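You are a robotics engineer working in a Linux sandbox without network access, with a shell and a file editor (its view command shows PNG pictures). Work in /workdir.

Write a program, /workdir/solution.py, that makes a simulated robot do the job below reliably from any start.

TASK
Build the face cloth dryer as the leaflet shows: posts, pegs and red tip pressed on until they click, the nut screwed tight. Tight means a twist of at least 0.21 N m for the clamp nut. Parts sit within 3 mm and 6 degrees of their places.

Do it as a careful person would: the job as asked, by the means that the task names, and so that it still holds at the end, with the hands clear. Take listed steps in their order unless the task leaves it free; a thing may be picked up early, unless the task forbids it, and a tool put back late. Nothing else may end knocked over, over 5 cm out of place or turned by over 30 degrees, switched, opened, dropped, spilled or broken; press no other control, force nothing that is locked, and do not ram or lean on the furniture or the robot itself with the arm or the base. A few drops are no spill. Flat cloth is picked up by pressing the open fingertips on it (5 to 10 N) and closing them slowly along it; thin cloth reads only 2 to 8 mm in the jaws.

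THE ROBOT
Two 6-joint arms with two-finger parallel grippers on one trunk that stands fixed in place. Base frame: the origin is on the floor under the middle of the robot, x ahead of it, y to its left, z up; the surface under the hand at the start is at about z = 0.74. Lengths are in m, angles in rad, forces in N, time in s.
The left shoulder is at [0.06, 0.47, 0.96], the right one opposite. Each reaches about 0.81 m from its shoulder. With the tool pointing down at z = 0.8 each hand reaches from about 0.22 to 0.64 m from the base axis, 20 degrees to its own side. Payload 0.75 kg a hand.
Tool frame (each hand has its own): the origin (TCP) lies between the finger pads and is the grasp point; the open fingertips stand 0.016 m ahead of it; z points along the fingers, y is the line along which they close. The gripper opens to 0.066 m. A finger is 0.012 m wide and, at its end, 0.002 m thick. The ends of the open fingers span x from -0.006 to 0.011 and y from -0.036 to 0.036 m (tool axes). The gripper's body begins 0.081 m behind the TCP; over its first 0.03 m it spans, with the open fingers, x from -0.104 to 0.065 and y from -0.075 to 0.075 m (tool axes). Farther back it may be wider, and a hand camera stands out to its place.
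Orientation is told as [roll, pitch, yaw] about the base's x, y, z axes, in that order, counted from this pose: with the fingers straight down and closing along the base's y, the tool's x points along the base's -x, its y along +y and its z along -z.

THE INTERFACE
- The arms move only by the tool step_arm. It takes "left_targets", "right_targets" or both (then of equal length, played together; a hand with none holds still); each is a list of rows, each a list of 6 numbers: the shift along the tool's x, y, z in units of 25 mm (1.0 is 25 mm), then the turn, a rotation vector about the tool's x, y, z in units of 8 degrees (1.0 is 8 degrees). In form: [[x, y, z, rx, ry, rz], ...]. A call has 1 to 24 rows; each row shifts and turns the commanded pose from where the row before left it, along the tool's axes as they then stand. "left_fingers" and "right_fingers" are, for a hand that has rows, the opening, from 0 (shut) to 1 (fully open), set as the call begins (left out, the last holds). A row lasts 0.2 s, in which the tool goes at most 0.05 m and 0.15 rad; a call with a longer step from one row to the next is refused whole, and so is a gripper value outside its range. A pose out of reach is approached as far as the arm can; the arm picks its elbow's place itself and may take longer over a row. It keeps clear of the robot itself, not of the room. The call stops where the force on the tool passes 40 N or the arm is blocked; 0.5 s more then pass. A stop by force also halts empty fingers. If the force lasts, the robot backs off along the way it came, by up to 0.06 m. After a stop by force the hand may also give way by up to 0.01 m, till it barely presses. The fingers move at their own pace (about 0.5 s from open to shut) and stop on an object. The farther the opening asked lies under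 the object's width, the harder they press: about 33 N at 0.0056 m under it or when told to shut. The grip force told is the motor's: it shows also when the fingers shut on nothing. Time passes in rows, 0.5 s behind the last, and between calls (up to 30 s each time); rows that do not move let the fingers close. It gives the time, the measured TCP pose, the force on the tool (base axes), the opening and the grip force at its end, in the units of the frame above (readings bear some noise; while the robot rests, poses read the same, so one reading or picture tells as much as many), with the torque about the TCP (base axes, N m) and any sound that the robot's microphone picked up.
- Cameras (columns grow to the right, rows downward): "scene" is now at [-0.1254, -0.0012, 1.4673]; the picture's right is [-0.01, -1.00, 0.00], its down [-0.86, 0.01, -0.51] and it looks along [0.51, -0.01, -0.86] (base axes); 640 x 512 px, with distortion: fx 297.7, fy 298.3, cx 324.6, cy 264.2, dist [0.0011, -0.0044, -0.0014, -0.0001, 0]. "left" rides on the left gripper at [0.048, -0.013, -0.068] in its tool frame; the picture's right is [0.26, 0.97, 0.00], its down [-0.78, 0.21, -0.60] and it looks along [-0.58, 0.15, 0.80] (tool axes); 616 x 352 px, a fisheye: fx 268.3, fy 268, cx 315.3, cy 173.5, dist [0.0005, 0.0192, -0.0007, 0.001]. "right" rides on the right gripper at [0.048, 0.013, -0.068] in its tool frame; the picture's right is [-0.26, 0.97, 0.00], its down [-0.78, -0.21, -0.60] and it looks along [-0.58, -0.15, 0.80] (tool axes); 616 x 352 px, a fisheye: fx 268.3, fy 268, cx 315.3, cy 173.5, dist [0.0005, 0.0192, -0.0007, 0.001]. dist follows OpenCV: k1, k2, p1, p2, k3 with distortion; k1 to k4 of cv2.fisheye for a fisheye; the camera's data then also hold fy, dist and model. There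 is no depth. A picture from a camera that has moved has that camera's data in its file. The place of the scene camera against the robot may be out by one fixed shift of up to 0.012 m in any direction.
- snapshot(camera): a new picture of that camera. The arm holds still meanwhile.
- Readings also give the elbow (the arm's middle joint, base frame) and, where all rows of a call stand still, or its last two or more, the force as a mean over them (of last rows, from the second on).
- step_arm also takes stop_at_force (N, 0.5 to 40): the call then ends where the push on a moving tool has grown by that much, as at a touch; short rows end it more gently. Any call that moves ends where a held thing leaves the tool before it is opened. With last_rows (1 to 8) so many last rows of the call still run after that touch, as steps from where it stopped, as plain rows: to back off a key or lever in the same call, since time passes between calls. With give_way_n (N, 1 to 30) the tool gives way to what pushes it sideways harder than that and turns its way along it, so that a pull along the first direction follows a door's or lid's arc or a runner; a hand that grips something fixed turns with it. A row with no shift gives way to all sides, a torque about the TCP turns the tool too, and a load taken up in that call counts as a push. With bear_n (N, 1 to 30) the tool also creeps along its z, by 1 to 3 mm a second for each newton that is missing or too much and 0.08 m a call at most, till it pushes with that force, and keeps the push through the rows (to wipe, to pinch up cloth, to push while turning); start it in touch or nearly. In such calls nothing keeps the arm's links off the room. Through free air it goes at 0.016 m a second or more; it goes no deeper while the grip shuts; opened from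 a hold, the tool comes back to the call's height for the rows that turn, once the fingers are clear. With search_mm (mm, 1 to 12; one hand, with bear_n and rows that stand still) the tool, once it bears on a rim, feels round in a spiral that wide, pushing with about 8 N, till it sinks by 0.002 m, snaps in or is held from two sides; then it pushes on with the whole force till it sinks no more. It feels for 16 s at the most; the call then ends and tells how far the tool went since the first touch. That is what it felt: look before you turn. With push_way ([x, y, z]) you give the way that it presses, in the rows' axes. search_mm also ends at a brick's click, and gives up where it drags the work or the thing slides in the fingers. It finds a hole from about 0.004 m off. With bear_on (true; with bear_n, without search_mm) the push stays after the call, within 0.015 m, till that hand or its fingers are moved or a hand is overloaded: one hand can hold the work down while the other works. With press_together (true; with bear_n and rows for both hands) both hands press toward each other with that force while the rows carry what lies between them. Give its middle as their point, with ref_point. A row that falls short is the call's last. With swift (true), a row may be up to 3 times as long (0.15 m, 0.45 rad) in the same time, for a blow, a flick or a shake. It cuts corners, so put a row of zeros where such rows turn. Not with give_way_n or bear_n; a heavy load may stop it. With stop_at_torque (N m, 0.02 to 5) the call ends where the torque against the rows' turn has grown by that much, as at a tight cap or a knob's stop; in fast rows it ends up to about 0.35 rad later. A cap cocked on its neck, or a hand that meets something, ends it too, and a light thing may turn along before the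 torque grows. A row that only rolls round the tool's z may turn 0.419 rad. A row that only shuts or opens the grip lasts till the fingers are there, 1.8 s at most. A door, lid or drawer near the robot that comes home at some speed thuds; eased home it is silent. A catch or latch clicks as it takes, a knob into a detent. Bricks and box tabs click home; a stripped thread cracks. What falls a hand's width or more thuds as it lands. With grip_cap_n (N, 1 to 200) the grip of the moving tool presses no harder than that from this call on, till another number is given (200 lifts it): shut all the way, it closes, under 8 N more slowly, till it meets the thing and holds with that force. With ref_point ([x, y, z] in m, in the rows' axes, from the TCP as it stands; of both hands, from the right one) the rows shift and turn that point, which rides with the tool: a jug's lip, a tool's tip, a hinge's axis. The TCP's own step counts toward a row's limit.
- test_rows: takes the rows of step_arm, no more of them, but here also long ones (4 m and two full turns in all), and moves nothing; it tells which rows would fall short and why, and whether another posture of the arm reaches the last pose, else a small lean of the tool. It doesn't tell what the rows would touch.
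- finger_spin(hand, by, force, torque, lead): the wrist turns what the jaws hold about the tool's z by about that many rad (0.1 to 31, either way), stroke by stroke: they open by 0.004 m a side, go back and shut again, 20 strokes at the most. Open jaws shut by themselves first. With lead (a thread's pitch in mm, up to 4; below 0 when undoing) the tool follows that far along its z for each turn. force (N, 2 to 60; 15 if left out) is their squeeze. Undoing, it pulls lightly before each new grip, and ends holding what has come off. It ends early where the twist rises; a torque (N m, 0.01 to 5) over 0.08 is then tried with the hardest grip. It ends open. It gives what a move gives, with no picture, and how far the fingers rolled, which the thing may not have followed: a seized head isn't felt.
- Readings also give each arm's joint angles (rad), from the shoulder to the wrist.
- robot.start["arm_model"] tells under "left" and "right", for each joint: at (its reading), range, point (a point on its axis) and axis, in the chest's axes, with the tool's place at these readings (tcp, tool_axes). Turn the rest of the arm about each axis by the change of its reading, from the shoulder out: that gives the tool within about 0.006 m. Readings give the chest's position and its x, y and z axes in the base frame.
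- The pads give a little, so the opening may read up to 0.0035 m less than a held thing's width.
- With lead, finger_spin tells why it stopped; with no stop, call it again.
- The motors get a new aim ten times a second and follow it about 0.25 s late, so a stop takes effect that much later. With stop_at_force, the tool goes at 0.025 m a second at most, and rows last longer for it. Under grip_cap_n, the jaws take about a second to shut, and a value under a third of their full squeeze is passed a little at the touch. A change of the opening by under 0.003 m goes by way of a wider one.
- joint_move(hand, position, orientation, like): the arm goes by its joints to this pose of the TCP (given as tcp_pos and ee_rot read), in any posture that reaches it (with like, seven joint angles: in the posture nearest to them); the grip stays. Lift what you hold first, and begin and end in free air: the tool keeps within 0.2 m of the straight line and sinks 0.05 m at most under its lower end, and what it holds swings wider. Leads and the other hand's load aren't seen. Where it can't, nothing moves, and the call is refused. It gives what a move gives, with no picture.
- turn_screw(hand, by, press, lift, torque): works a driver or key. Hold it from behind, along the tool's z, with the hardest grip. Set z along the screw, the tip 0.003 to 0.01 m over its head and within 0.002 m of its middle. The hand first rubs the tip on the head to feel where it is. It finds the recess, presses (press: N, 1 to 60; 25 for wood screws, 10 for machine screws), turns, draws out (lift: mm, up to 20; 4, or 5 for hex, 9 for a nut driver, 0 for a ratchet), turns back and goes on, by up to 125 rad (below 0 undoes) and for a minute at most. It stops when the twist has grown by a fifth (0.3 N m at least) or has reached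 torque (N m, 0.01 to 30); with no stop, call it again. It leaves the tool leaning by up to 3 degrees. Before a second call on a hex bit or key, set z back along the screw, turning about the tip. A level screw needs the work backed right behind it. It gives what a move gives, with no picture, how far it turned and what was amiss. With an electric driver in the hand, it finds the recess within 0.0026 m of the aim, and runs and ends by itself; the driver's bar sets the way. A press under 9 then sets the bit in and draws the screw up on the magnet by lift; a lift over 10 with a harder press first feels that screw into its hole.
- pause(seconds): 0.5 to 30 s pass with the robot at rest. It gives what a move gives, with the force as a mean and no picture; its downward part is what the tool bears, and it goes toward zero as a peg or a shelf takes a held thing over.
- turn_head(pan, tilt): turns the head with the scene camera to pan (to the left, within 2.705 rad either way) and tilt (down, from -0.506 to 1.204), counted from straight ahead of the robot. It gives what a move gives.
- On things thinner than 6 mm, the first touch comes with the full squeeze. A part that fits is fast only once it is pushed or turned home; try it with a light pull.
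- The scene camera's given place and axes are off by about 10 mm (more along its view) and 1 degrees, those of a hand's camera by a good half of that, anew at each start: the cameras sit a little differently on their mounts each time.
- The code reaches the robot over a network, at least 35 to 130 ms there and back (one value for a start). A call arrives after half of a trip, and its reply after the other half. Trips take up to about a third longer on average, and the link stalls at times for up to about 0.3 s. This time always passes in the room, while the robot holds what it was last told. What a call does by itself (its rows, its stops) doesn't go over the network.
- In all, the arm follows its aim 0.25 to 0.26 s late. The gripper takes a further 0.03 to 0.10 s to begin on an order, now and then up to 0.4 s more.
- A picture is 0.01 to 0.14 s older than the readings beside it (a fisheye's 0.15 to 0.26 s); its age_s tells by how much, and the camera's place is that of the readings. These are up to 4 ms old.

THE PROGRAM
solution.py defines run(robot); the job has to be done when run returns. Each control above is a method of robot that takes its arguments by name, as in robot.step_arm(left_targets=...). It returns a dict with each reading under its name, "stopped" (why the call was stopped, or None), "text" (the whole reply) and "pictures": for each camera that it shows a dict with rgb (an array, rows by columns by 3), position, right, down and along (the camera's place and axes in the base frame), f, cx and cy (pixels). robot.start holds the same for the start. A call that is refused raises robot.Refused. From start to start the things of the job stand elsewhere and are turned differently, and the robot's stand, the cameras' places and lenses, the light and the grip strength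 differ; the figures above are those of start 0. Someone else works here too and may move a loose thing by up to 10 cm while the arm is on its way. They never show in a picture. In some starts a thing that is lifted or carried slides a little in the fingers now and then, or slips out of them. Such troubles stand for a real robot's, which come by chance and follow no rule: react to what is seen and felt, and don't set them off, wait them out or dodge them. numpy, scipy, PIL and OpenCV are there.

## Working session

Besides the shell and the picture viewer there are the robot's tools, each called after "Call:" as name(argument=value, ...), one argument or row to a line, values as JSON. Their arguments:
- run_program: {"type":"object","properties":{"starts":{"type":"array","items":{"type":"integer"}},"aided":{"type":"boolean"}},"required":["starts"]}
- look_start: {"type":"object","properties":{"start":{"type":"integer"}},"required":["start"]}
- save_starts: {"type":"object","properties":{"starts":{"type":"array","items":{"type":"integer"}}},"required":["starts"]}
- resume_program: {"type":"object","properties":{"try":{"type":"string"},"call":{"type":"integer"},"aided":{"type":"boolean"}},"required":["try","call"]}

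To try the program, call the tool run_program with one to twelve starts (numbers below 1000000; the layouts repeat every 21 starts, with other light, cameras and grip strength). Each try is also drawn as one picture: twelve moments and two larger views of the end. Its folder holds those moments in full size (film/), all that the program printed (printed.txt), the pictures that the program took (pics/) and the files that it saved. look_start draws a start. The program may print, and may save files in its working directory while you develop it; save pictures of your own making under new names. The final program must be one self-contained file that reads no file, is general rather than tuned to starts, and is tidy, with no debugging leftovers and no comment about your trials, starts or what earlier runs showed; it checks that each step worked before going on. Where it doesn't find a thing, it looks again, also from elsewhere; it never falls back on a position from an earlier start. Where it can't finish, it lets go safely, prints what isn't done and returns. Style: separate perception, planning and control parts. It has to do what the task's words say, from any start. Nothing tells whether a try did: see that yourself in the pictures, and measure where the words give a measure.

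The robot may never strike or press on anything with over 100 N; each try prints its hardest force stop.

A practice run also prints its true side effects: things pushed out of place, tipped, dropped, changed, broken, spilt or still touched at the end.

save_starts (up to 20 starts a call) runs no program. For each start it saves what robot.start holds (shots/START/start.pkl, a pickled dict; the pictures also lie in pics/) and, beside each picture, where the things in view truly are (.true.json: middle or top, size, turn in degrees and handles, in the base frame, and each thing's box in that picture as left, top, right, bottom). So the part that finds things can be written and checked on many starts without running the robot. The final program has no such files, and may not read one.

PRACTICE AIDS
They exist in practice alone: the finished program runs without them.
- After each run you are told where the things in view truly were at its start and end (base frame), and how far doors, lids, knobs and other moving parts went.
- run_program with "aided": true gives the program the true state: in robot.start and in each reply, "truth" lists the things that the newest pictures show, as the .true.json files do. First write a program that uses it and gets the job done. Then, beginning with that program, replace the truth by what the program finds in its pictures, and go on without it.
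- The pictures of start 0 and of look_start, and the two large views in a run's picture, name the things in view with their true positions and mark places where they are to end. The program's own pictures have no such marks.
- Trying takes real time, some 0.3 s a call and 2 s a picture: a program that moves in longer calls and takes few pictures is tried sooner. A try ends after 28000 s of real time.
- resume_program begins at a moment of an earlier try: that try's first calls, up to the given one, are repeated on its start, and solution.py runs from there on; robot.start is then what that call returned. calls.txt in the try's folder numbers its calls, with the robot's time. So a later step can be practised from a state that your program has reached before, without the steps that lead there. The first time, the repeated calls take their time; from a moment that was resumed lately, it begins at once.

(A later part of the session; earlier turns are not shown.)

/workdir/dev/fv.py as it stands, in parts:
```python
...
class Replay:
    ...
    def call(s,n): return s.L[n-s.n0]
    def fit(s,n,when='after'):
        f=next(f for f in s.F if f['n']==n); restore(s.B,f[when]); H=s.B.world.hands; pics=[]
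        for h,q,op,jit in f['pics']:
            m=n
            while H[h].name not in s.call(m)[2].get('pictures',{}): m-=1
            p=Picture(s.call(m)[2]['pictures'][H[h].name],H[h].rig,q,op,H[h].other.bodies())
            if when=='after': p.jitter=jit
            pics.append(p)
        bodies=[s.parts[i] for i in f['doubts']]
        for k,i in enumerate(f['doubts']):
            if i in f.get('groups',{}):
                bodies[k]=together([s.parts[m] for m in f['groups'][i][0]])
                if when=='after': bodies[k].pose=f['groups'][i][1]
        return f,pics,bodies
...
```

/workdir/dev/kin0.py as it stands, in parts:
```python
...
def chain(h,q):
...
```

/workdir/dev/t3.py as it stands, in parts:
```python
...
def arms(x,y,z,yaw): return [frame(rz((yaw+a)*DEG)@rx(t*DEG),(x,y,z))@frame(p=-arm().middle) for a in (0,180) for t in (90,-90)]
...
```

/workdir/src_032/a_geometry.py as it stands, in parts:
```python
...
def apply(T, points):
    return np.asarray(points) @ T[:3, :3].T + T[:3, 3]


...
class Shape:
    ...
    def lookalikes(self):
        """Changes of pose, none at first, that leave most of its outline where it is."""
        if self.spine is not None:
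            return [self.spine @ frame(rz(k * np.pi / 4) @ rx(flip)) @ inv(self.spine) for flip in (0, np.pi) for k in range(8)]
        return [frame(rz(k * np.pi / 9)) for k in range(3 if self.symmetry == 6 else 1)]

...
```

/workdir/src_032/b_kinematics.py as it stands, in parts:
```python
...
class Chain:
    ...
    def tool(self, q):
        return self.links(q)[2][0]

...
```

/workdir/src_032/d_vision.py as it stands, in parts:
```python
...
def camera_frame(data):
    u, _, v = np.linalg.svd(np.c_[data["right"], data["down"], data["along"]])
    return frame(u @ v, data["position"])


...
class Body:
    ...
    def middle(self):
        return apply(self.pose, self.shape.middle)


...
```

View /workdir/v/b.png

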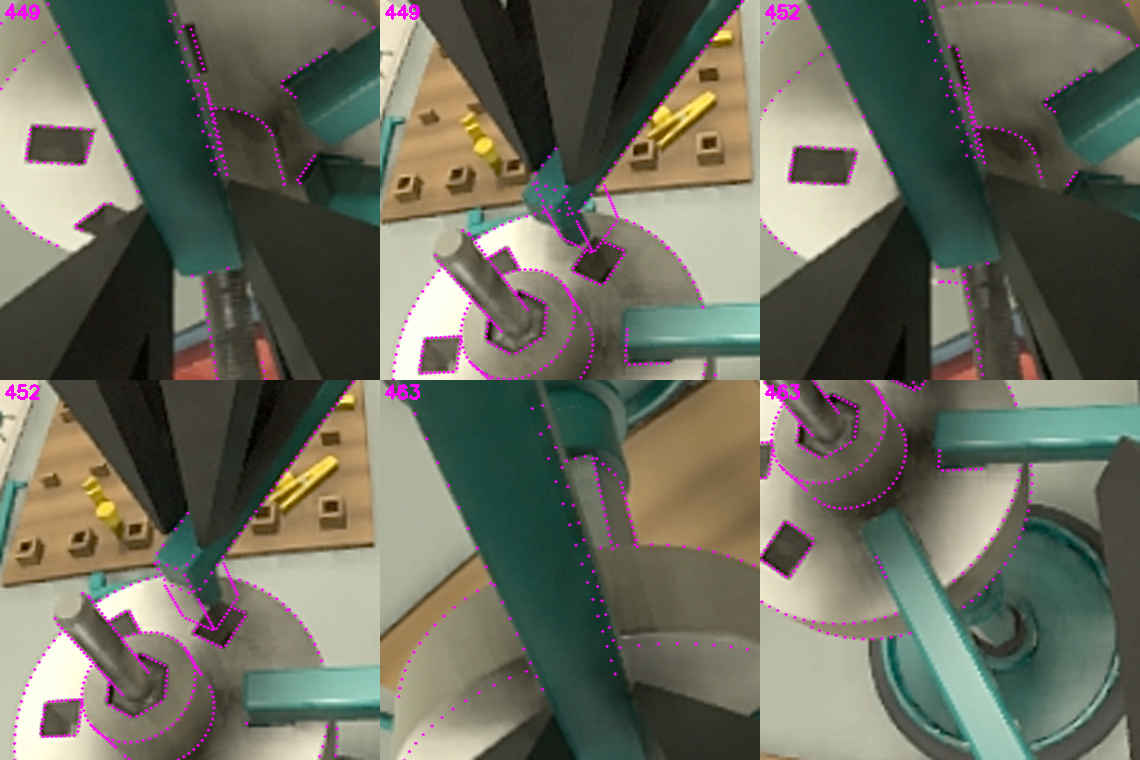

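View /workdir/v/c.png

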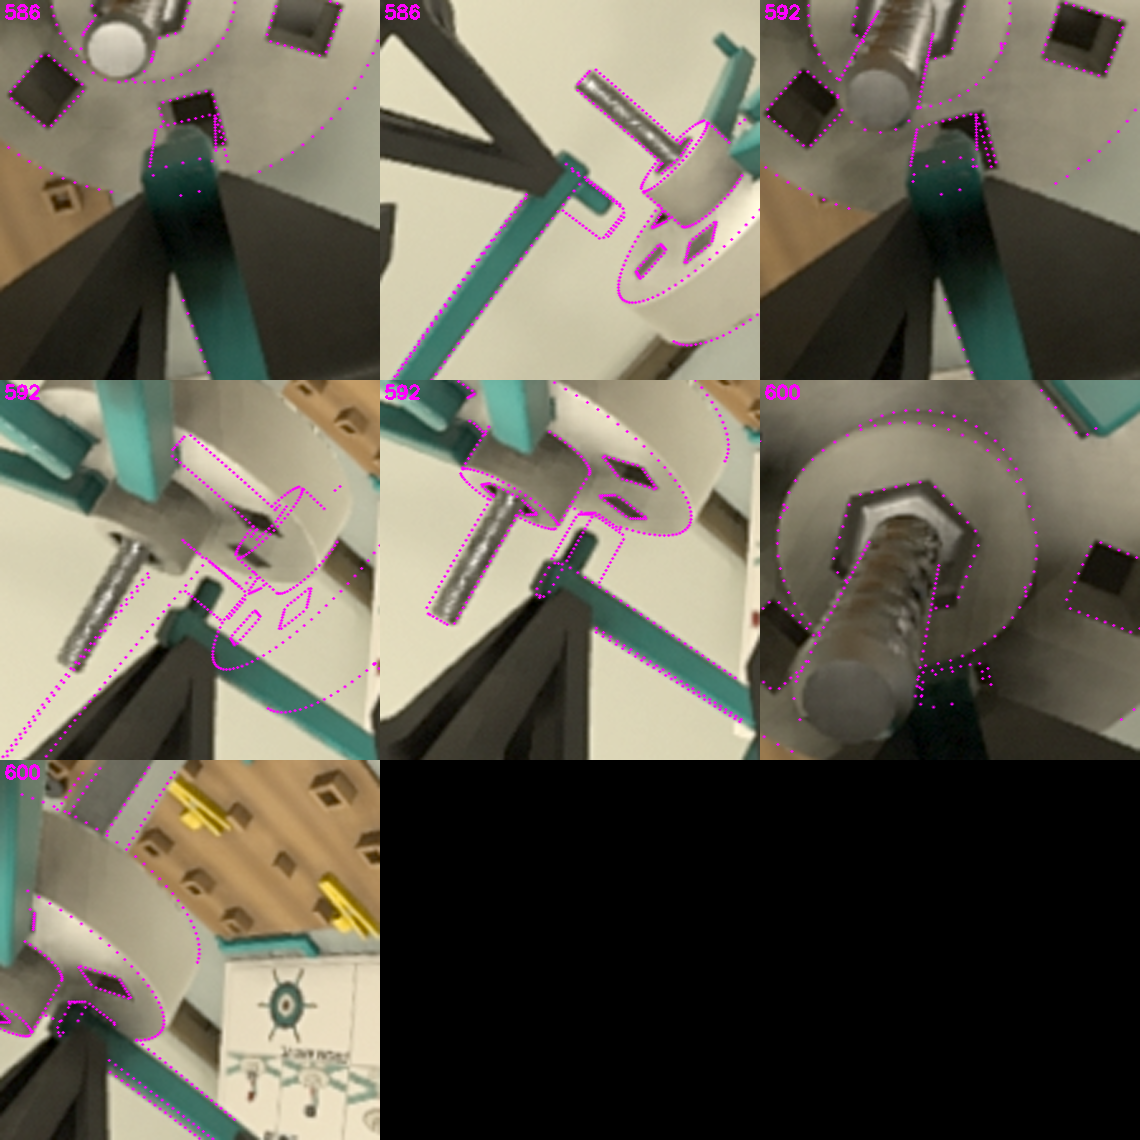

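```bash
cd /workdir/dev; for s in 44 46 48 49 57; do grep -B7 "fingers missed the arm" /workdir/runs/032_start$s/notes.txt | grep -v CHECK | cut -c1-120 | sed "s/^/$s /" | grep "meet\|grip"; done
```

```text
44 [447 783s 264c] !! trying again: the hands cannot meet to pass the arm
44 [453 798s 267c]   meet arm 0.70 [ -3.5   0.5   6.8 -52.7  -5.6 170.6]
44 [458 812s 272c]   meet arm 0.51 [-0.6  2.3 -0.3  1.9 -2.5 -0.2]
44 [463 818s 272c]   grip arm left miss [-1.5 -0.8 -6. ] width 0.1/8.6
44 [474 839s 274c]   meet arm 0.88 [ 4.7 -3.9  4.1 -2.2  0.5  0.9]
44 [481 847s 274c]   grip arm left miss [-2.9  2.  -0.2] width 0.0/8.6
46 [514 836s 120c]   grip arm right miss [-0.  -0.5 -0.9] width 9.8/11.1
46 [522 856s 121c]   meet arm 0.63 [ 7.2  4.5 -4.1 -2.7 15.7 11. ]
46 [529 864s 121c]   grip arm left miss [-0.6  1.3  1.5] width 0.0/8.6
48 [376 613s 108c]   grip arm right miss [ 0.7 -0.  -1.1] width 9.0/9.9
48 [388 630s 109c]   meet arm 0.68 [-1.8  3.1  0.7 -0.7 -0.3  0.6]
48 [394 636s 109c]   grip arm left miss [-0.4 -0.4 -0.5] width 0.1/8.6
49 [480 815s 123c]   meet arm 0.72 [-0.2 -0.6  1.5  0.2 -0.7  0.4]
49 [485 821s 123c]   grip arm left miss [ 0.3  0.5 -0.2] width 8.9/8.6
49 [493 834s 123c]   meet arm 0.67 [-0.1 -6.1  5.1  5.1 -0.7  2.6]
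49 [496 838s 123c]   grip arm right miss [ 1.4 -0.1 -1. ] width 0.1/8.6
49 [502 848s 124c]   meet arm 0.61 [ 0.6  1.  -0.1 -1.6  2.1 -0.4]
49 [506 854s 124c]   grip arm right miss [ 0.8 -0.3 -0.6] width 0.0/8.6
57 [569 934s 142c]   grip arm right miss [-1.  -0.5  0.2] width 0.3/8.6
```

```bash
cd /workdir/dev; i=0; for x in "44 458 474" "46 522" "48 388 402" "49 493 502"; do set -- $x; s=$1; shift; python fv.py 032_start$s $@ full=1 z=300 c=4; cp ../v/a.png /tmp/m$i.png; i=$((i+1)); done; python - <<'E'
import cv2,numpy as np
I=[cv2.imread('/tmp/m%d.png'%i) for i in range(4)]; w=max(i.shape[1] for i in I); print([i.shape for i in I])
cv2.imwrite('/workdir/v/a.png',np.vstack([cv2.copyMakeBorder(i,0,0,0,w-i.shape[1],0) for i in I]))
E
grep -n "def draw" -A22 core.py view.py | head -40; grep -n "def arm_grasps" -A22 ../src/g_parts.py;  grep -n "def peg_grasps" -A26 ../src/g_parts.py; sed -n 1,40p ../src/g_parts.py
```

```text
[(171, 1200, 3), (171, 1200, 3), (171, 1200, 3), (171, 1200, 3)]
core.py:19:def draw(pic,bodies,z=1,box=None,gamma=.8,fingers=False,others=()):
core.py-20-    a=[Edges(pic,b.shape,b.pose,in_the_way(pic,b,list(bodies)+list(others))).pixels for b in bodies if b.pose is not None]
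core.py-21-    if fingers: a+=[Edges(pic,FINGER,pic.tool@f,known=pic.in_lens).pixels for f in finger_frames(pic.opening)]
core.py-22-    a=np.vstack(a+[np.zeros((0,2))])
core.py-23-    if box=='auto' and len(a): box=(*np.maximum(a.min(0).astype(int)-10,0),*(a.max(0).astype(int)+11))
core.py-24-    if box is None or box=='auto': box=(0,0,*pic.size)
core.py-25-    x0,y0,x1,y1=box; im=(255*(pic.rgb[y0:y1,x0:x1]/255.)**gamma).astype(np.uint8)
core.py-26-    if z>20: z=z/max(im.shape)
core.py-27-    im=cv2.resize(im,None,fx=z,fy=z,interpolation=cv2.INTER_CUBIC)
core.py-28-    for u in a: cv2.circle(im,tuple((((u-[x0,y0]+.5)*z-.5)*16).astype(int).tolist()),8 if z<1.6 else 14,(255,0,255),-1,cv2.LINE_AA,4)
core.py-29-    return im
core.py-30-def darkmask(P):
core.py-31-    m=np.mean([cv2.morphologyEx((cv2.blur(p.rgb.max(2),(3,3))<0.42*np.percentile(p.rgb.max(2),75)).astype(np.uint8),cv2.MORPH_OPEN,np.ones((11,11),np.uint8)) for p in P],0)>.6
core.py-32-    m=cv2.dilate(m.astype(np.uint8),np.ones((9,9),np.uint8))==0
core.py-33-    for p in P: p.clear=p.in_lens&m
core.py-34-def table_white(P):
core.py-35-    f=np.vstack([cv2.blur(p.rgb,(3,3))[p.clear][::5] for p in P]).astype(float)+4; c=np.log(f[:,[0,2]]/f[:,1:2])
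core.py-36-    k=(np.abs(c-[-.05,-.12])<[.3,.2]).all(1)&(f[:,1]>70); return np.median(f[k],0)
core.py-37-def defaults(f):
core.py-38-    import inspect; return {k:float(v.default) for k,v in inspect.signature(f).parameters.items()}
core.py-39-def dims(build,par,groups,free=None,iters=(3,2,1.5,1.2,1.2),psig=2.):
core.py-40-    """groups: list of dict(T=pose, obs=[(pic, A, B)], cov); the shape's pose in a picture is A@T@B"""
core.py-41-    par=dict(par); free=free or list(par); p0=dict(par); nf=len(free)
47:def arm_grasps():
48-    grasps = pinch((1, 0, 5), EY, 8.6, ALL_ROUND, (1, 3.5), lever=1)
49-    for x in (18, 32, 46, 60, 74, 84):
50-        grasps += pinch((x, 0, 5), EY, 8.6, ALL_ROUND, (1, 3.5), lever=None)
51-        grasps += pinch((x, 0, 5), EZ, 9.9, ALL_ROUND, (1, 3), lever=x if x < 40 else None)
52-    grasps += pinch((0, 0, -8), EY, 9.6, ALL_ROUND, (1, 3.5), lever=None) + pinch((0, 0, -9), EX, 11.1, ALL_ROUND, (1, 3.5), lever=None)
53-    grasps += pinch((94.4, 0, 16.5), EX, 6.6, ALL_ROUND, (0.5, 2.5), lever=None)
54-    grasps += [grasp for x in (18, 32, 48, 64, 80) for grasp in corner_pinch((x, 0, 5), EZ, 9.9)]
55-    return grasps + [grasp for x in (20, 48, 76) for grasp in leaning_pinch((x, 0, 5), EZ, EX, 9.9, 8.6)]
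56-
57-
58-def peg_grasps():
59-    """The dryer leans away under a push on its arm, and so pitches a peg that is held only by the sides of its socket."""
60-    grasps = pinch((0, 0, 8), EY, 14.9, ALL_ROUND, (1, 4), lever=90) + pinch((7.6, 0, 8), EX, 30.3, ALL_ROUND, (1, 4), lever=3)
61-    for z, thick in ((-27, 9.8), (-16, 11)):
62-        grasps += pinch((16, 0, z), EX, thick, ALL_ROUND, (1, 4), lever=None) + corner_pinch((16, 0, z), EX, thick)
63-        grasps += pinch((16, 0, z), EY, 10.4, ALL_ROUND, (1, 4), lever=None)
64-    grasps += pinch((16, 0, 22), EX, 15, ALL_ROUND, (1, 4), lever=None) + pinch((-1, 0, 6.85), EZ, 13.7, ALL_ROUND, (1, 3), lever=None)
65-    return grasps + leaning_pinch((16, 0, -18), EX, EZ, 11, 10.3)
66-
67-
68-def nut_grasps():
69-    """Only grips along the wrist's axis can turn it; at a pinch, the same hand may set it on a little aslant."""
58:def peg_grasps():
59-    """The dryer leans away under a push on its arm, and so pitches a peg that is held only by the sides of its socket."""
60-    grasps = pinch((0, 0, 8), EY, 14.9, ALL_ROUND, (1, 4), lever=90) + pinch((7.6, 0, 8), EX, 30.3, ALL_ROUND, (1, 4), lever=3)
61-    for z, thick in ((-27, 9.8), (-16, 11)):
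62-        grasps += pinch((16, 0, z), EX, thick, ALL_ROUND, (1, 4), lever=None) + corner_pinch((16, 0, z), EX, thick)
63-        grasps += pinch((16, 0, z), EY, 10.4, ALL_ROUND, (1, 4), lever=None)
64-    grasps += pinch((16, 0, 22), EX, 15, ALL_ROUND, (1, 4), lever=None) + pinch((-1, 0, 6.85), EZ, 13.7, ALL_ROUND, (1, 3), lever=None)
65-    return grasps + leaning_pinch((16, 0, -18), EX, EZ, 11, 10.3)
66-
67-
68-def nut_grasps():
69-    """Only grips along the wrist's axis can turn it; at a pinch, the same hand may set it on a little aslant."""
70-    aslant = [(*grasp[:3], 2.5 if 0.9 < -grasp[0][2, 2] < 0.99 else np.inf) for grasp in round_pinch(8.5, 31, (1.5, 4))]
71-    return aslant + [(pose @ shift(FINGERTIP[0]), *rest) for pose, *rest in pinch((0, 0, 8.5), EY, 31, (0,), (5,))]
72-
73-
74-def post_grasps(heights):
75-    return [grasp for z in heights for grasp in pinch((0, 0, z), EX, 19, range(0, 105, 15), (7,), lever=z / 15)]
76-
77-
78-class Kind:
79-    """A sort of part. It meets its counterpart at `entry` over its seat and is clear of it at `clear`.
80-
81-    One that is `raked` has no top to press on, and is dragged from behind.
82-    """
83-
84-    GAP = 4.5 * MM


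# ======================================================================
# Planning: the parts, how they are held and where they go
# ======================================================================

def pinch(centre, closing, width, tilts, depths, lever=0.0, along=None):
    """Grasps that close on a spot, with the tool tilted about the closing line from pointing down.

    Depths tell how far the fingertips reach past the spot, in mm. The lever tells, in mm, how far a
    push along the joint's axis passes the grip; it is None where the grip is unfit for joining.
    """
    down = along if along is not None else -EZ if abs(closing[2]) < 0.5 else EX
    grasps = []
    for tilt, depth, flip in product(tilts, depths, (1, -1)):
        z, y = rot(np.multiply(closing, tilt * DEG)) @ down, np.multiply(closing, flip)
        pose = frame(np.c_[np.cross(y, z), y, z], np.multiply(centre, MM)) @ shift(*(EZ * depth * MM - FINGERTIP))
        flaw = np.inf if lever is None else lever / 30 + 0.25 * (1 + z[2])
        grasps.append((pose, width * MM, 0.5 * ramp(depth, 5, 0) ** 2, flaw))
    return grasps


def round_pinch(height, width, depths, turns=1):
    return [grasp for k in range(turns) for grasp in
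            pinch((0, 0, height), rz(k * np.pi / 3 / turns) @ EY, width, (0, 10, 20, 30, 40, 50, 60), depths)]


ALL_ROUND = range(0, 360, 15)


def leaning_pinch(centre, closing, along, width, height):
    """Weak grasps on the edges of a bar, for when the tool has to lean across it."""
    grasps = []
    for lean in np.array([-22, -12, 12, 22]) * DEG:
        across = width * np.cos(lean) + height * abs(np.sin(lean))
        grasps += [(pose, wide, 0.5 + 2 * abs(lean), flaw) for pose, wide, _, flaw in
                   pinch(centre, rot(along * lean) @ closing, across, ALL_ROUND, (0,), lever=None, along=along)]
    return grasps
```

View /workdir/v/a.png

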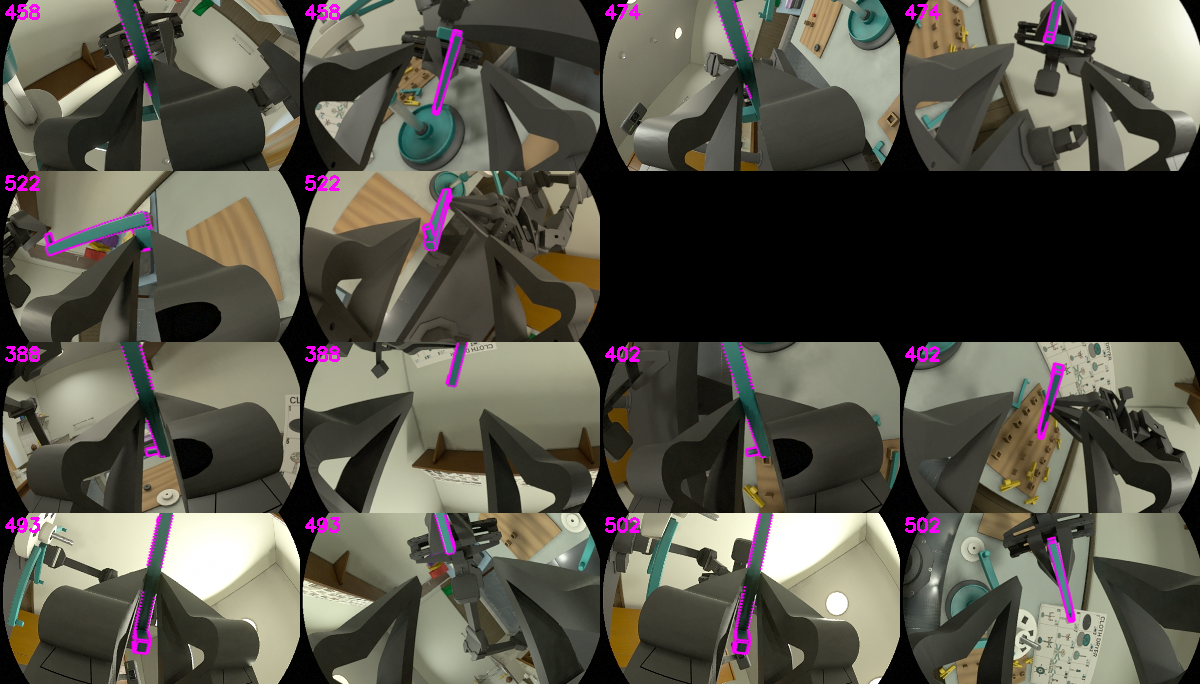

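```bash
cd /workdir/src; grep -n "def in_the_way" -A14 d_vision.py; sed -n '/^class Picture/,/def find_edges/p' d_vision.py; grep -n "TINTS" -A8 d_vision.py | head -14; sed -n '/^def find_path/,$p' f_clearance.py
```

```text
277:def in_the_way(picture, body, others):
278-    """Those of the other bodies that may hide some of this one."""
279-    eye = picture.pose[:3, 3]
280-    sight = body.middle - eye
281-    found = []
282-    for other in list(others) + picture.other_hands:
283-        if other is not body and other.pose is not None:
284-            share = np.clip((other.middle - eye) @ sight / (sight @ sight), 0, 1)
285-            if np.linalg.norm(other.middle - eye - share * sight) < other.shape.radius + share * body.shape.radius:
286-                found.append(other)
287-    return found
288-
289-
290-def spread(millimetres, degrees, axes=np.eye(3)):
291-    """The covariance of a twist, from its spreads along and about these axes."""
class Picture:
    """A picture with its lens, its colours, and the parts of the robot that are in the way."""

    def __init__(self, data, rig, joints_read=None, opening=0.0, other_hands=()):
        self.rgb, self.rig, self.joints_read, self.opening = data["rgb"], rig, joints_read, opening
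        self.focal = np.array([data["f"], data.get("fy", data["f"])])
        self.middle = np.array([data["cx"], data["cy"]])
        self.warp, self.fisheye = np.array(data["dist"]), data["model"] == "fisheye"
        self.size = np.array(self.rgb.shape[1::-1])
        self.other_hands = list(other_hands)
        self.jitter = np.zeros(6)
        self.luma_chroma = cv2.cvtColor(self.rgb.astype(np.float32), cv2.COLOR_RGB2YCrCb)
        self.refresh()

    def refresh(self):
        """Redo what depends on the rig: the colour maps and the mask of the hand's own fingers."""
        self._colours, self._nearness = {}, None
        self.in_lens = np.ones(self.rgb.shape[:2], bool)
        if self.fisheye:
            lit = np.argwhere(cv2.blur(self.rgb.max(2), (3, 3)) > 30)[::7, ::-1]
            v, u = np.indices(self.in_lens.shape)
            reach = min(np.linalg.norm(lit - self.middle, axis=1).max(initial=0), 1.15 * self.focal[0]) - 6
            self.in_lens = np.hypot(u - self.middle[0], v - self.middle[1]) < reach
        self.in_lens[:3], self.in_lens[-3:], self.in_lens[:, :3], self.in_lens[:, -3:] = (False,) * 4
        self.clear = self.in_lens & ~self._fingers() if self.rig.chain else self.in_lens

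    def _fingers(self):
        mask = np.zeros(self.rgb.shape[:2], np.uint8)
        for side in finger_frames(self.opening):
            for outline in FINGER_SKINS:
                seen = apply(inv(self.rig.mount) @ side, outline)
                pixels = self.pixels(seen[seen[:, 2] > 2 * MM])
                if len(pixels) > 2:
                    cv2.fillConvexPoly(mask, cv2.convexHull(pixels.round().astype(np.int32)), 1)
        return cv2.dilate(mask, np.ones((7, 7), np.uint8)) > 0

    @property
    def tool(self):
        return nudge(self.rig.tool(self.joints_read), self.jitter)

    @property
    def pose(self):
        return self.tool @ self.rig.mount

    def pixels(self, points):
        """Where points given in the camera's frame show."""
        k = self.warp
        if self.fisheye:
            r = np.maximum(np.hypot(points[:, 0], points[:, 1]), 1e-9)
            angle = np.minimum(np.arctan2(r, points[:, 2]), 1.6)
            a2 = angle * angle
            flat = points[:, :2] * (angle * (1 + a2 * (k[0] + a2 * (k[1] + a2 * (k[2] + a2 * k[3])))) / r)[:, None]
        else:
            x = np.clip(points[:, :2] / np.maximum(points[:, 2:], 1e-6), -2, 2)
            r2, xy = (x * x).sum(1, keepdims=True), x[:, :1] * x[:, 1:]
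            flat = x * (1 + r2 * (k[0] + r2 * (k[1] + r2 * k[4]))) + 2 * xy * k[2:4] + (r2 + 2 * x * x) * k[3:1:-1]
        return flat * self.focal + self.middle

    def project(self, points):
        return self.pixels(apply(inv(self.pose), points))

    def lookup(self, image, pixels):
        at = np.clip(pixels.round().astype(int), 0, self.size - 1)
        return image[at[..., 1], at[..., 0]]

    def colour(self, name):
        """How surely each pixel has this colour, from 0 to 1, against the table's own shade."""
        if name not in self._colours:
            self._colours = dict(list(self._colours.items())[-2:])
            level = (cv2.GaussianBlur(self.rgb.astype(np.float32), (0, 0), 0.6) + 4) / self.rig.white.astype(np.float32)
            red, blue = np.log(level[..., 0] / level[..., 1]), np.log(level[..., 2] / level[..., 1])
            light, plain = level.mean(2), ramp(np.hypot(red, blue), 0.4, 0.25)
            self._colours[name] = {
                "teal": lambda: ramp(red, -0.15, -0.5) * ramp(blue, -0.7, -0.4) * ramp(level[..., 1], 0.08, 0.16),
                "yellow": lambda: ramp(blue + 1.5 * red, -0.15, -0.55) * ramp(red, -0.1, 0.05) * ramp(light, 0.1, 0.2),
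                "red": lambda: ramp(red + 0.7 * np.minimum(blue, 0), 0.25, 0.6) * ramp(level[..., 0], 0.15, 0.3),
                "wood": lambda: ramp(red, 0.12, 0.28) * ramp(blue, -0.12, -0.3) * ramp(light, 0.08, 0.16),
                "white": lambda: ramp(red, 0.26, 0.18) * ramp(np.abs(blue), 0.35, 0.25) * np.maximum(
                    ramp(red, 0.02, 0.055) * ramp(light, 0.55, 0.72), ramp(light, 1.25, 1.4)),
                "dark": lambda: plain * ramp(light, 0.68, 0.52),
                "table": lambda: ramp(np.hypot(2 * red, blue), 0.16, 0.08) * ramp(light, 0.5, 0.65) * ramp(light, 1.4, 1.2),
            }[name]().astype(np.float32)
        return self._colours[name]

    def profiles(self, image, pixels, normals, steps):
        """The image along each normal, at these steps from its pixel."""
        total = 0
        for aside in (-0.8, 0.0, 0.8):
            at = (pixels + aside * normals[:, ::-1] * [1, -1])[:, None] + normals[:, None] * steps[None, :, None]
            at = at.astype(np.float32)
            total = total + cv2.remap(image, at[..., 0], at[..., 1], cv2.INTER_LINEAR, borderMode=cv2.BORDER_REPLICATE)
        return total / 3

    def slopes(self):
        smooth = cv2.GaussianBlur(self.luma_chroma, (0, 0), 0.6)
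        return [cv2.Scharr(smooth, -1, *order, scale=1 / 32) for order in ((1, 0), (0, 1))]

    def edge_nearness(self):
        """For eight directions of the normal: 255 on a clear edge of that direction, fading with distance."""
        if self._nearness is not None:
            return self._nearness
        du, dv = self.slopes()
        gain = 150 / self.rig.white.mean() / (cv2.GaussianBlur(self.luma_chroma[..., 0], (0, 0), 0.6) + 10)
        squares = np.array([(np.cos(a) * du + np.sin(a) * dv) ** 2 @ [1, 4, 4] * gain for a in np.arange(8) * np.pi / 8], np.float32)
        most, near = squares.max(0) + 1e-9, np.ones((3, 3), np.uint8)
        crest = ramp(10 * np.sqrt(most), 0.8, 4) * ramp(most / cv2.dilate(most, near), 0.4, 0.9)
        maps = np.where(self.clear, crest * (squares / most) ** 4, 0.3).astype(np.float32)
        for layer in maps:
            for _ in range(9):
                np.maximum(layer, 0.72 * cv2.dilate(layer, near), out=layer)
        self._nearness = (255 * maps).astype(np.uint8)
        return self._nearness

    def alignment(self, pixels, normals):
        """How well edges of the picture run through these pixels and across their normals, from 0 to 1."""
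        at = (pixels + grid([-0.8, -0.8, 0], [0.81, 0.81, 0], 0.8).reshape(-1, 1, 3)[..., :2]).astype(np.float32)
        du, dv = (cv2.remap(slope, at[..., 0], at[..., 1], cv2.INTER_LINEAR) for slope in self.slopes())
        across, total = (du * normals[:, :1] + dv * normals[:, 1:]) ** 2 @ [1, 4, 4], (du ** 2 + dv ** 2) @ [1, 4, 4] + 1e-6
        return (np.tanh(np.sqrt(total) / 4) * (across / total) ** 6).mean(1).max()

    def find_edges(self, pixels, normals, reach):
7:TINTS = ("teal", "yellow", "red")
8-
9-
10-class Rig:
11-    """Where a camera truly is. A hand's rig also knows the errors of its arm's readings.
12-
13-    Its errors: six joint offsets, a shift of the base, and a twist of the camera on its mount.
14-    """
15-
--
302:    tinted = body.colour in TINTS
303-    tint = 0.3 + 0.7 * ramp(picture.colour(body.colour), 0.1, 0.5) if tinted else None
304-    inward = (-2 * edges.normals * edges.outline[:, None]).round().astype(int)
305-
def find_path(hand, goal, obstacles, front_edge, rng, strict, margin=20 * MM):
    """Postures after the present one, with straight free ways between them, that end at the goal; or None.

    The margin is less near an end that has less room. A strict path gains it soon, and keeps a load well over the table.
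    """
    ends = np.array([hand.joints, goal])
    room_at_ends, gain = hand.room(ends, obstacles), 0.12 if strict else 0.035
    least_x = min(front_edge + 0.04, hand.tools(ends)[:, 0, 3].min() - 5 * MM) - 0.06 * (not strict) if hand.load else 0.15
    leeway = 0.02 if np.isfinite(hand.strain(ends)).all() else 0.1

    def free(q):
        away = np.linalg.norm((q[:, None] - ends) * hand.SWEEP, axis=2)
        needed = np.minimum(margin, (room_at_ends - 1.5 * MM + gain * away).min(1))
        ok = (np.isfinite(hand.strain(q)) | (away.min(1) < leeway)) & (hand.tools(q)[:, 0, 3] > least_x)
        ok[ok] = hand.room(q[ok], obstacles, margin + MM) > needed[ok]
        return ok

    def way_free(a, b):
        steps = int(np.abs(b - a) @ hand.SWEEP / (14 * MM)) + 2
        return free(np.linspace(a, b, steps)[2::5]).all() and free(np.linspace(a, b, steps)).all()

    if way_free(*ends):
        return [goal]
    lifts = [hand.nearest(shift(z=up) @ hand.tools(ends) @ shift(z=-back), ends)
             for up in (0, 0.04, 0.09, 0.16) for back in (0, 0.04, 0.09) if up or back]
    lifts += [ends + [0, -a, a * b, 0, a * c, 0] for a in (0.2, 0.45) for b, c in ((0, 1), (0.7, 0))]
    nodes, known = np.vstack([ends] + [q[free(q)] for q in (np.nan_to_num(np.vstack(lifts), nan=9.0),)]), {}
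    for attempt in range(5 if strict else 10):
        share = rng.random((min(40 + 20 * attempt, 140), 1))
        extra = ends[0] + share * (ends[1] - ends[0]) - [0, 0.25, 0, 0, 0, 0]
        extra = extra + rng.normal(size=extra.shape) * [0.2, 0.25, 0.25, 0.3, 0.4, 0.4] * (1 + 0.4 * (attempt % 5))
        nodes = np.vstack([nodes, extra[free(extra)]])
        steps = np.abs(nodes[:, None] - nodes)
        lengths = (steps * [1.7, 1.7, 1.3, 1, 1, 1]).max(2) + 0.5 * steps @ hand.SWEEP + 0.35
        for _ in range(60):
            for (a, b), ok in known.items():
                lengths[a, b] = lengths[b, a] = lengths[a, b] * ok
            before = dijkstra(lengths, indices=0, return_predecessors=True)[1]
            route = [1]
            while before[route[0]] >= 0:
                route.insert(0, before[route[0]])
            if route[0] != 0:
                break
            for a, b in zip(route, route[1:]):
                if (a, b) not in known:
                    known[a, b] = way_free(nodes[a], nodes[b])
                if not known[a, b]:
                    break
            else:
                return list(nodes[route[1:]])
    return None
```

```bash
cd /workdir/dev; python - <<'E'
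s=open('fv.py').read()
s=s.replace("""            while H[h].name not in s.call(m)[2].get('pictures',{}): m-=1
""","""            at=(H[h].rig.chain.tool(q)@H[h].rig.nominal_mount)[:3,3]; cand=[]
            while m>max(n-25,s.n0):
                if H[h].name in s.call(m)[2].get('pictures',{}) and s.call(m)[0]=='snapshot': cand.append((round(np.linalg.norm(camera_frame(s.call(m)[2]['pictures'][H[h].name])[:3,3]-at)/2e-4),-m))
                m-=1
            m=-min(cand)[1]
""").replace("def fit(s,n,when='after'):\n        f=next(f for f in s.F if f['n']==n);","def fit(s,n,when='after'):\n        f=n if isinstance(n,dict) else next(f for f in s.F if f['n']==n); n=f['n'];")
open('fv.py','w').write(s)
E
cat > t121.py <<'E'
"""collect arm fits with true lookalike -> /tmp/arms_RUN.pkl"""
from fv import *
for run in sys.argv[1:]:
    R=Replay(run); arms=[i for i,p in enumerate(R.parts) if p.name=='arm']; sh=R.parts[arms[0]].shape; LK=sh.lookalikes[::2]; out=[]; log=[]
    def nearest(D): return max(range(8),key=lambda k:np.trace(LK[k][:3,:3].T@D[:3,:3]))
    last=R.F[-1]['after']['parts']
    for i in arms:
        seq=[f for f in R.F if i in f['doubts'] and f['before']['parts'][i][2] is None and i not in f['groups']]
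        if last[i][2] is None or not seq: continue
        C=np.eye(4); nxt=None; seen=set()
        for f in seq[::-1]:
            b,a=f['before']['parts'][i][1],f['after']['parts'][i][1]; held=[h[4]==i for h in f['before']['hands']]
            joint=len(f['doubts'])>1
            if joint and nxt is not None and nxt!='joint': break
            if nxt=='look' and (any(held) or np.linalg.norm(apply(a,sh.middle)-apply(prev_b,sh.middle))>1e-4): break
            kind='joint' if joint else 'meet' if any(held) else 'look'
            rejected=kind=='meet' and f['r'][0]<.35
            if not rejected and (f['n'] not in seen) and (joint or f['k'].get('reconsider')):
                k=nearest(C); seen.add(f['n'])
                if not joint or any(held): out.append((f,kind,a@C,k)); log.append('%s%d%s'%(kind[0],f['n'],'*%d'%k if k else '')) if not joint else None
            if not joint and not rejected: C=LK[nearest(inv(b)@a)]@C
            nxt,prev_b=kind,b
    # keep only the first joint fit of each episode
    keep=[o for j,o in enumerate(out) if o[1]!='joint' or j+1==len(out) or out[j+1][1]!='joint']
    data=[]
    for f,kind,T,k in keep:
        _,P,bodies=R.fit(f,'before'); raw=[]
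        data.append(dict(run=run,n=f['n'],kind=kind,true=T,wrong=k,f=f,pics=[(dict(rgb=p.rgb,f=p.focal[0],fy=p.focal[1],cx=p.middle[0],cy=p.middle[1],dist=p.warp,model='fisheye')) for p in P]))
    pickle.dump(data,open('/tmp/arms_%s.pkl'%run,'wb')); print(run,len(data),*log,flush=True)
E
(python t121.py 031_start{16,17,18,19,22,33,34,35,36} > /tmp/a1 2>&1 & python t121.py 032_start{40,43,44,45,46,47,48,49,54,57} > /tmp/a2 2>&1; wait); cat /tmp/a1 /tmp/a2 | cut -c1-260
```

```text
031_start16 16 l507 l456 m859 m848 l836 l418 m647 m633 l622 m742
031_start17 16 l317 l397 m475 l461 m524 l509 m364 l354 m568 l555
031_start18 22 m580 m564 l548 m418 l405 l333 m504 m497 m490*6 m481*7 m467 l453 m635 m623 l610 l368
031_start19 18 m599 m584 l564 l491 m743 m730 l714 l532 m647 l634 l632 l457
031_start22 18 l313 m458 l446 m412 l398 m570 m557 l545 m510 l498 m365 l352
031_start33 18 l732 m931 m912 l896 m1012 m994 l978 l845 l842 l840*6 l766 l698
031_start34 15 l339 m471 l460 m522 l509 l373 m425 l410 l303
031_start35 18 m499 l483 m396 l377 m592 l579 m547 l533 m448 l437 m641 l630
031_start36 12 m556 m543 l527 m612 m601 l590 l491 l456
032_start40 9 l511 l442 l475 m562 l551
032_start43 11 m531 l522 l318 m596 l579 m366 l355
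032_start44 20 m737 m723 m708 l693 l307 l270 m377 l365 m556 m538 l525 m654 m637 l624
032_start45 19 m565 m547 l533 m406 m401 m622 m611 l598 m500 m484 l470 l322 l286
032_start46 22 l387 m474 m461 l450 m707 m695 l678 m627 m617 l603 m564 m552 m544 m522*1 l511*1 l336
032_start47 23 l292 m430 l418 m574 m562 l550 l548 l545 l542 l539 l537 l534*6 m381 l367 m474 l462 l329
032_start48 14 m504 l492 m457 l444 l333 l299 l714 l266
032_start49 24 m592 m578 m571 m564*7 l550 m665 m654 l642 m512 m502 m493 m480 m474 m468*4 l454 l424 l389 l351
032_start54 16 m673 m659 l643 l490 l611 l565 l530 m743 m727 l707
032_start57 23 l448 m740 m724 l706 l526 m670 m658 l646 l483 m612 m607 m597*1 m592*1 l578*6 l566*6 l479*6 l444
```

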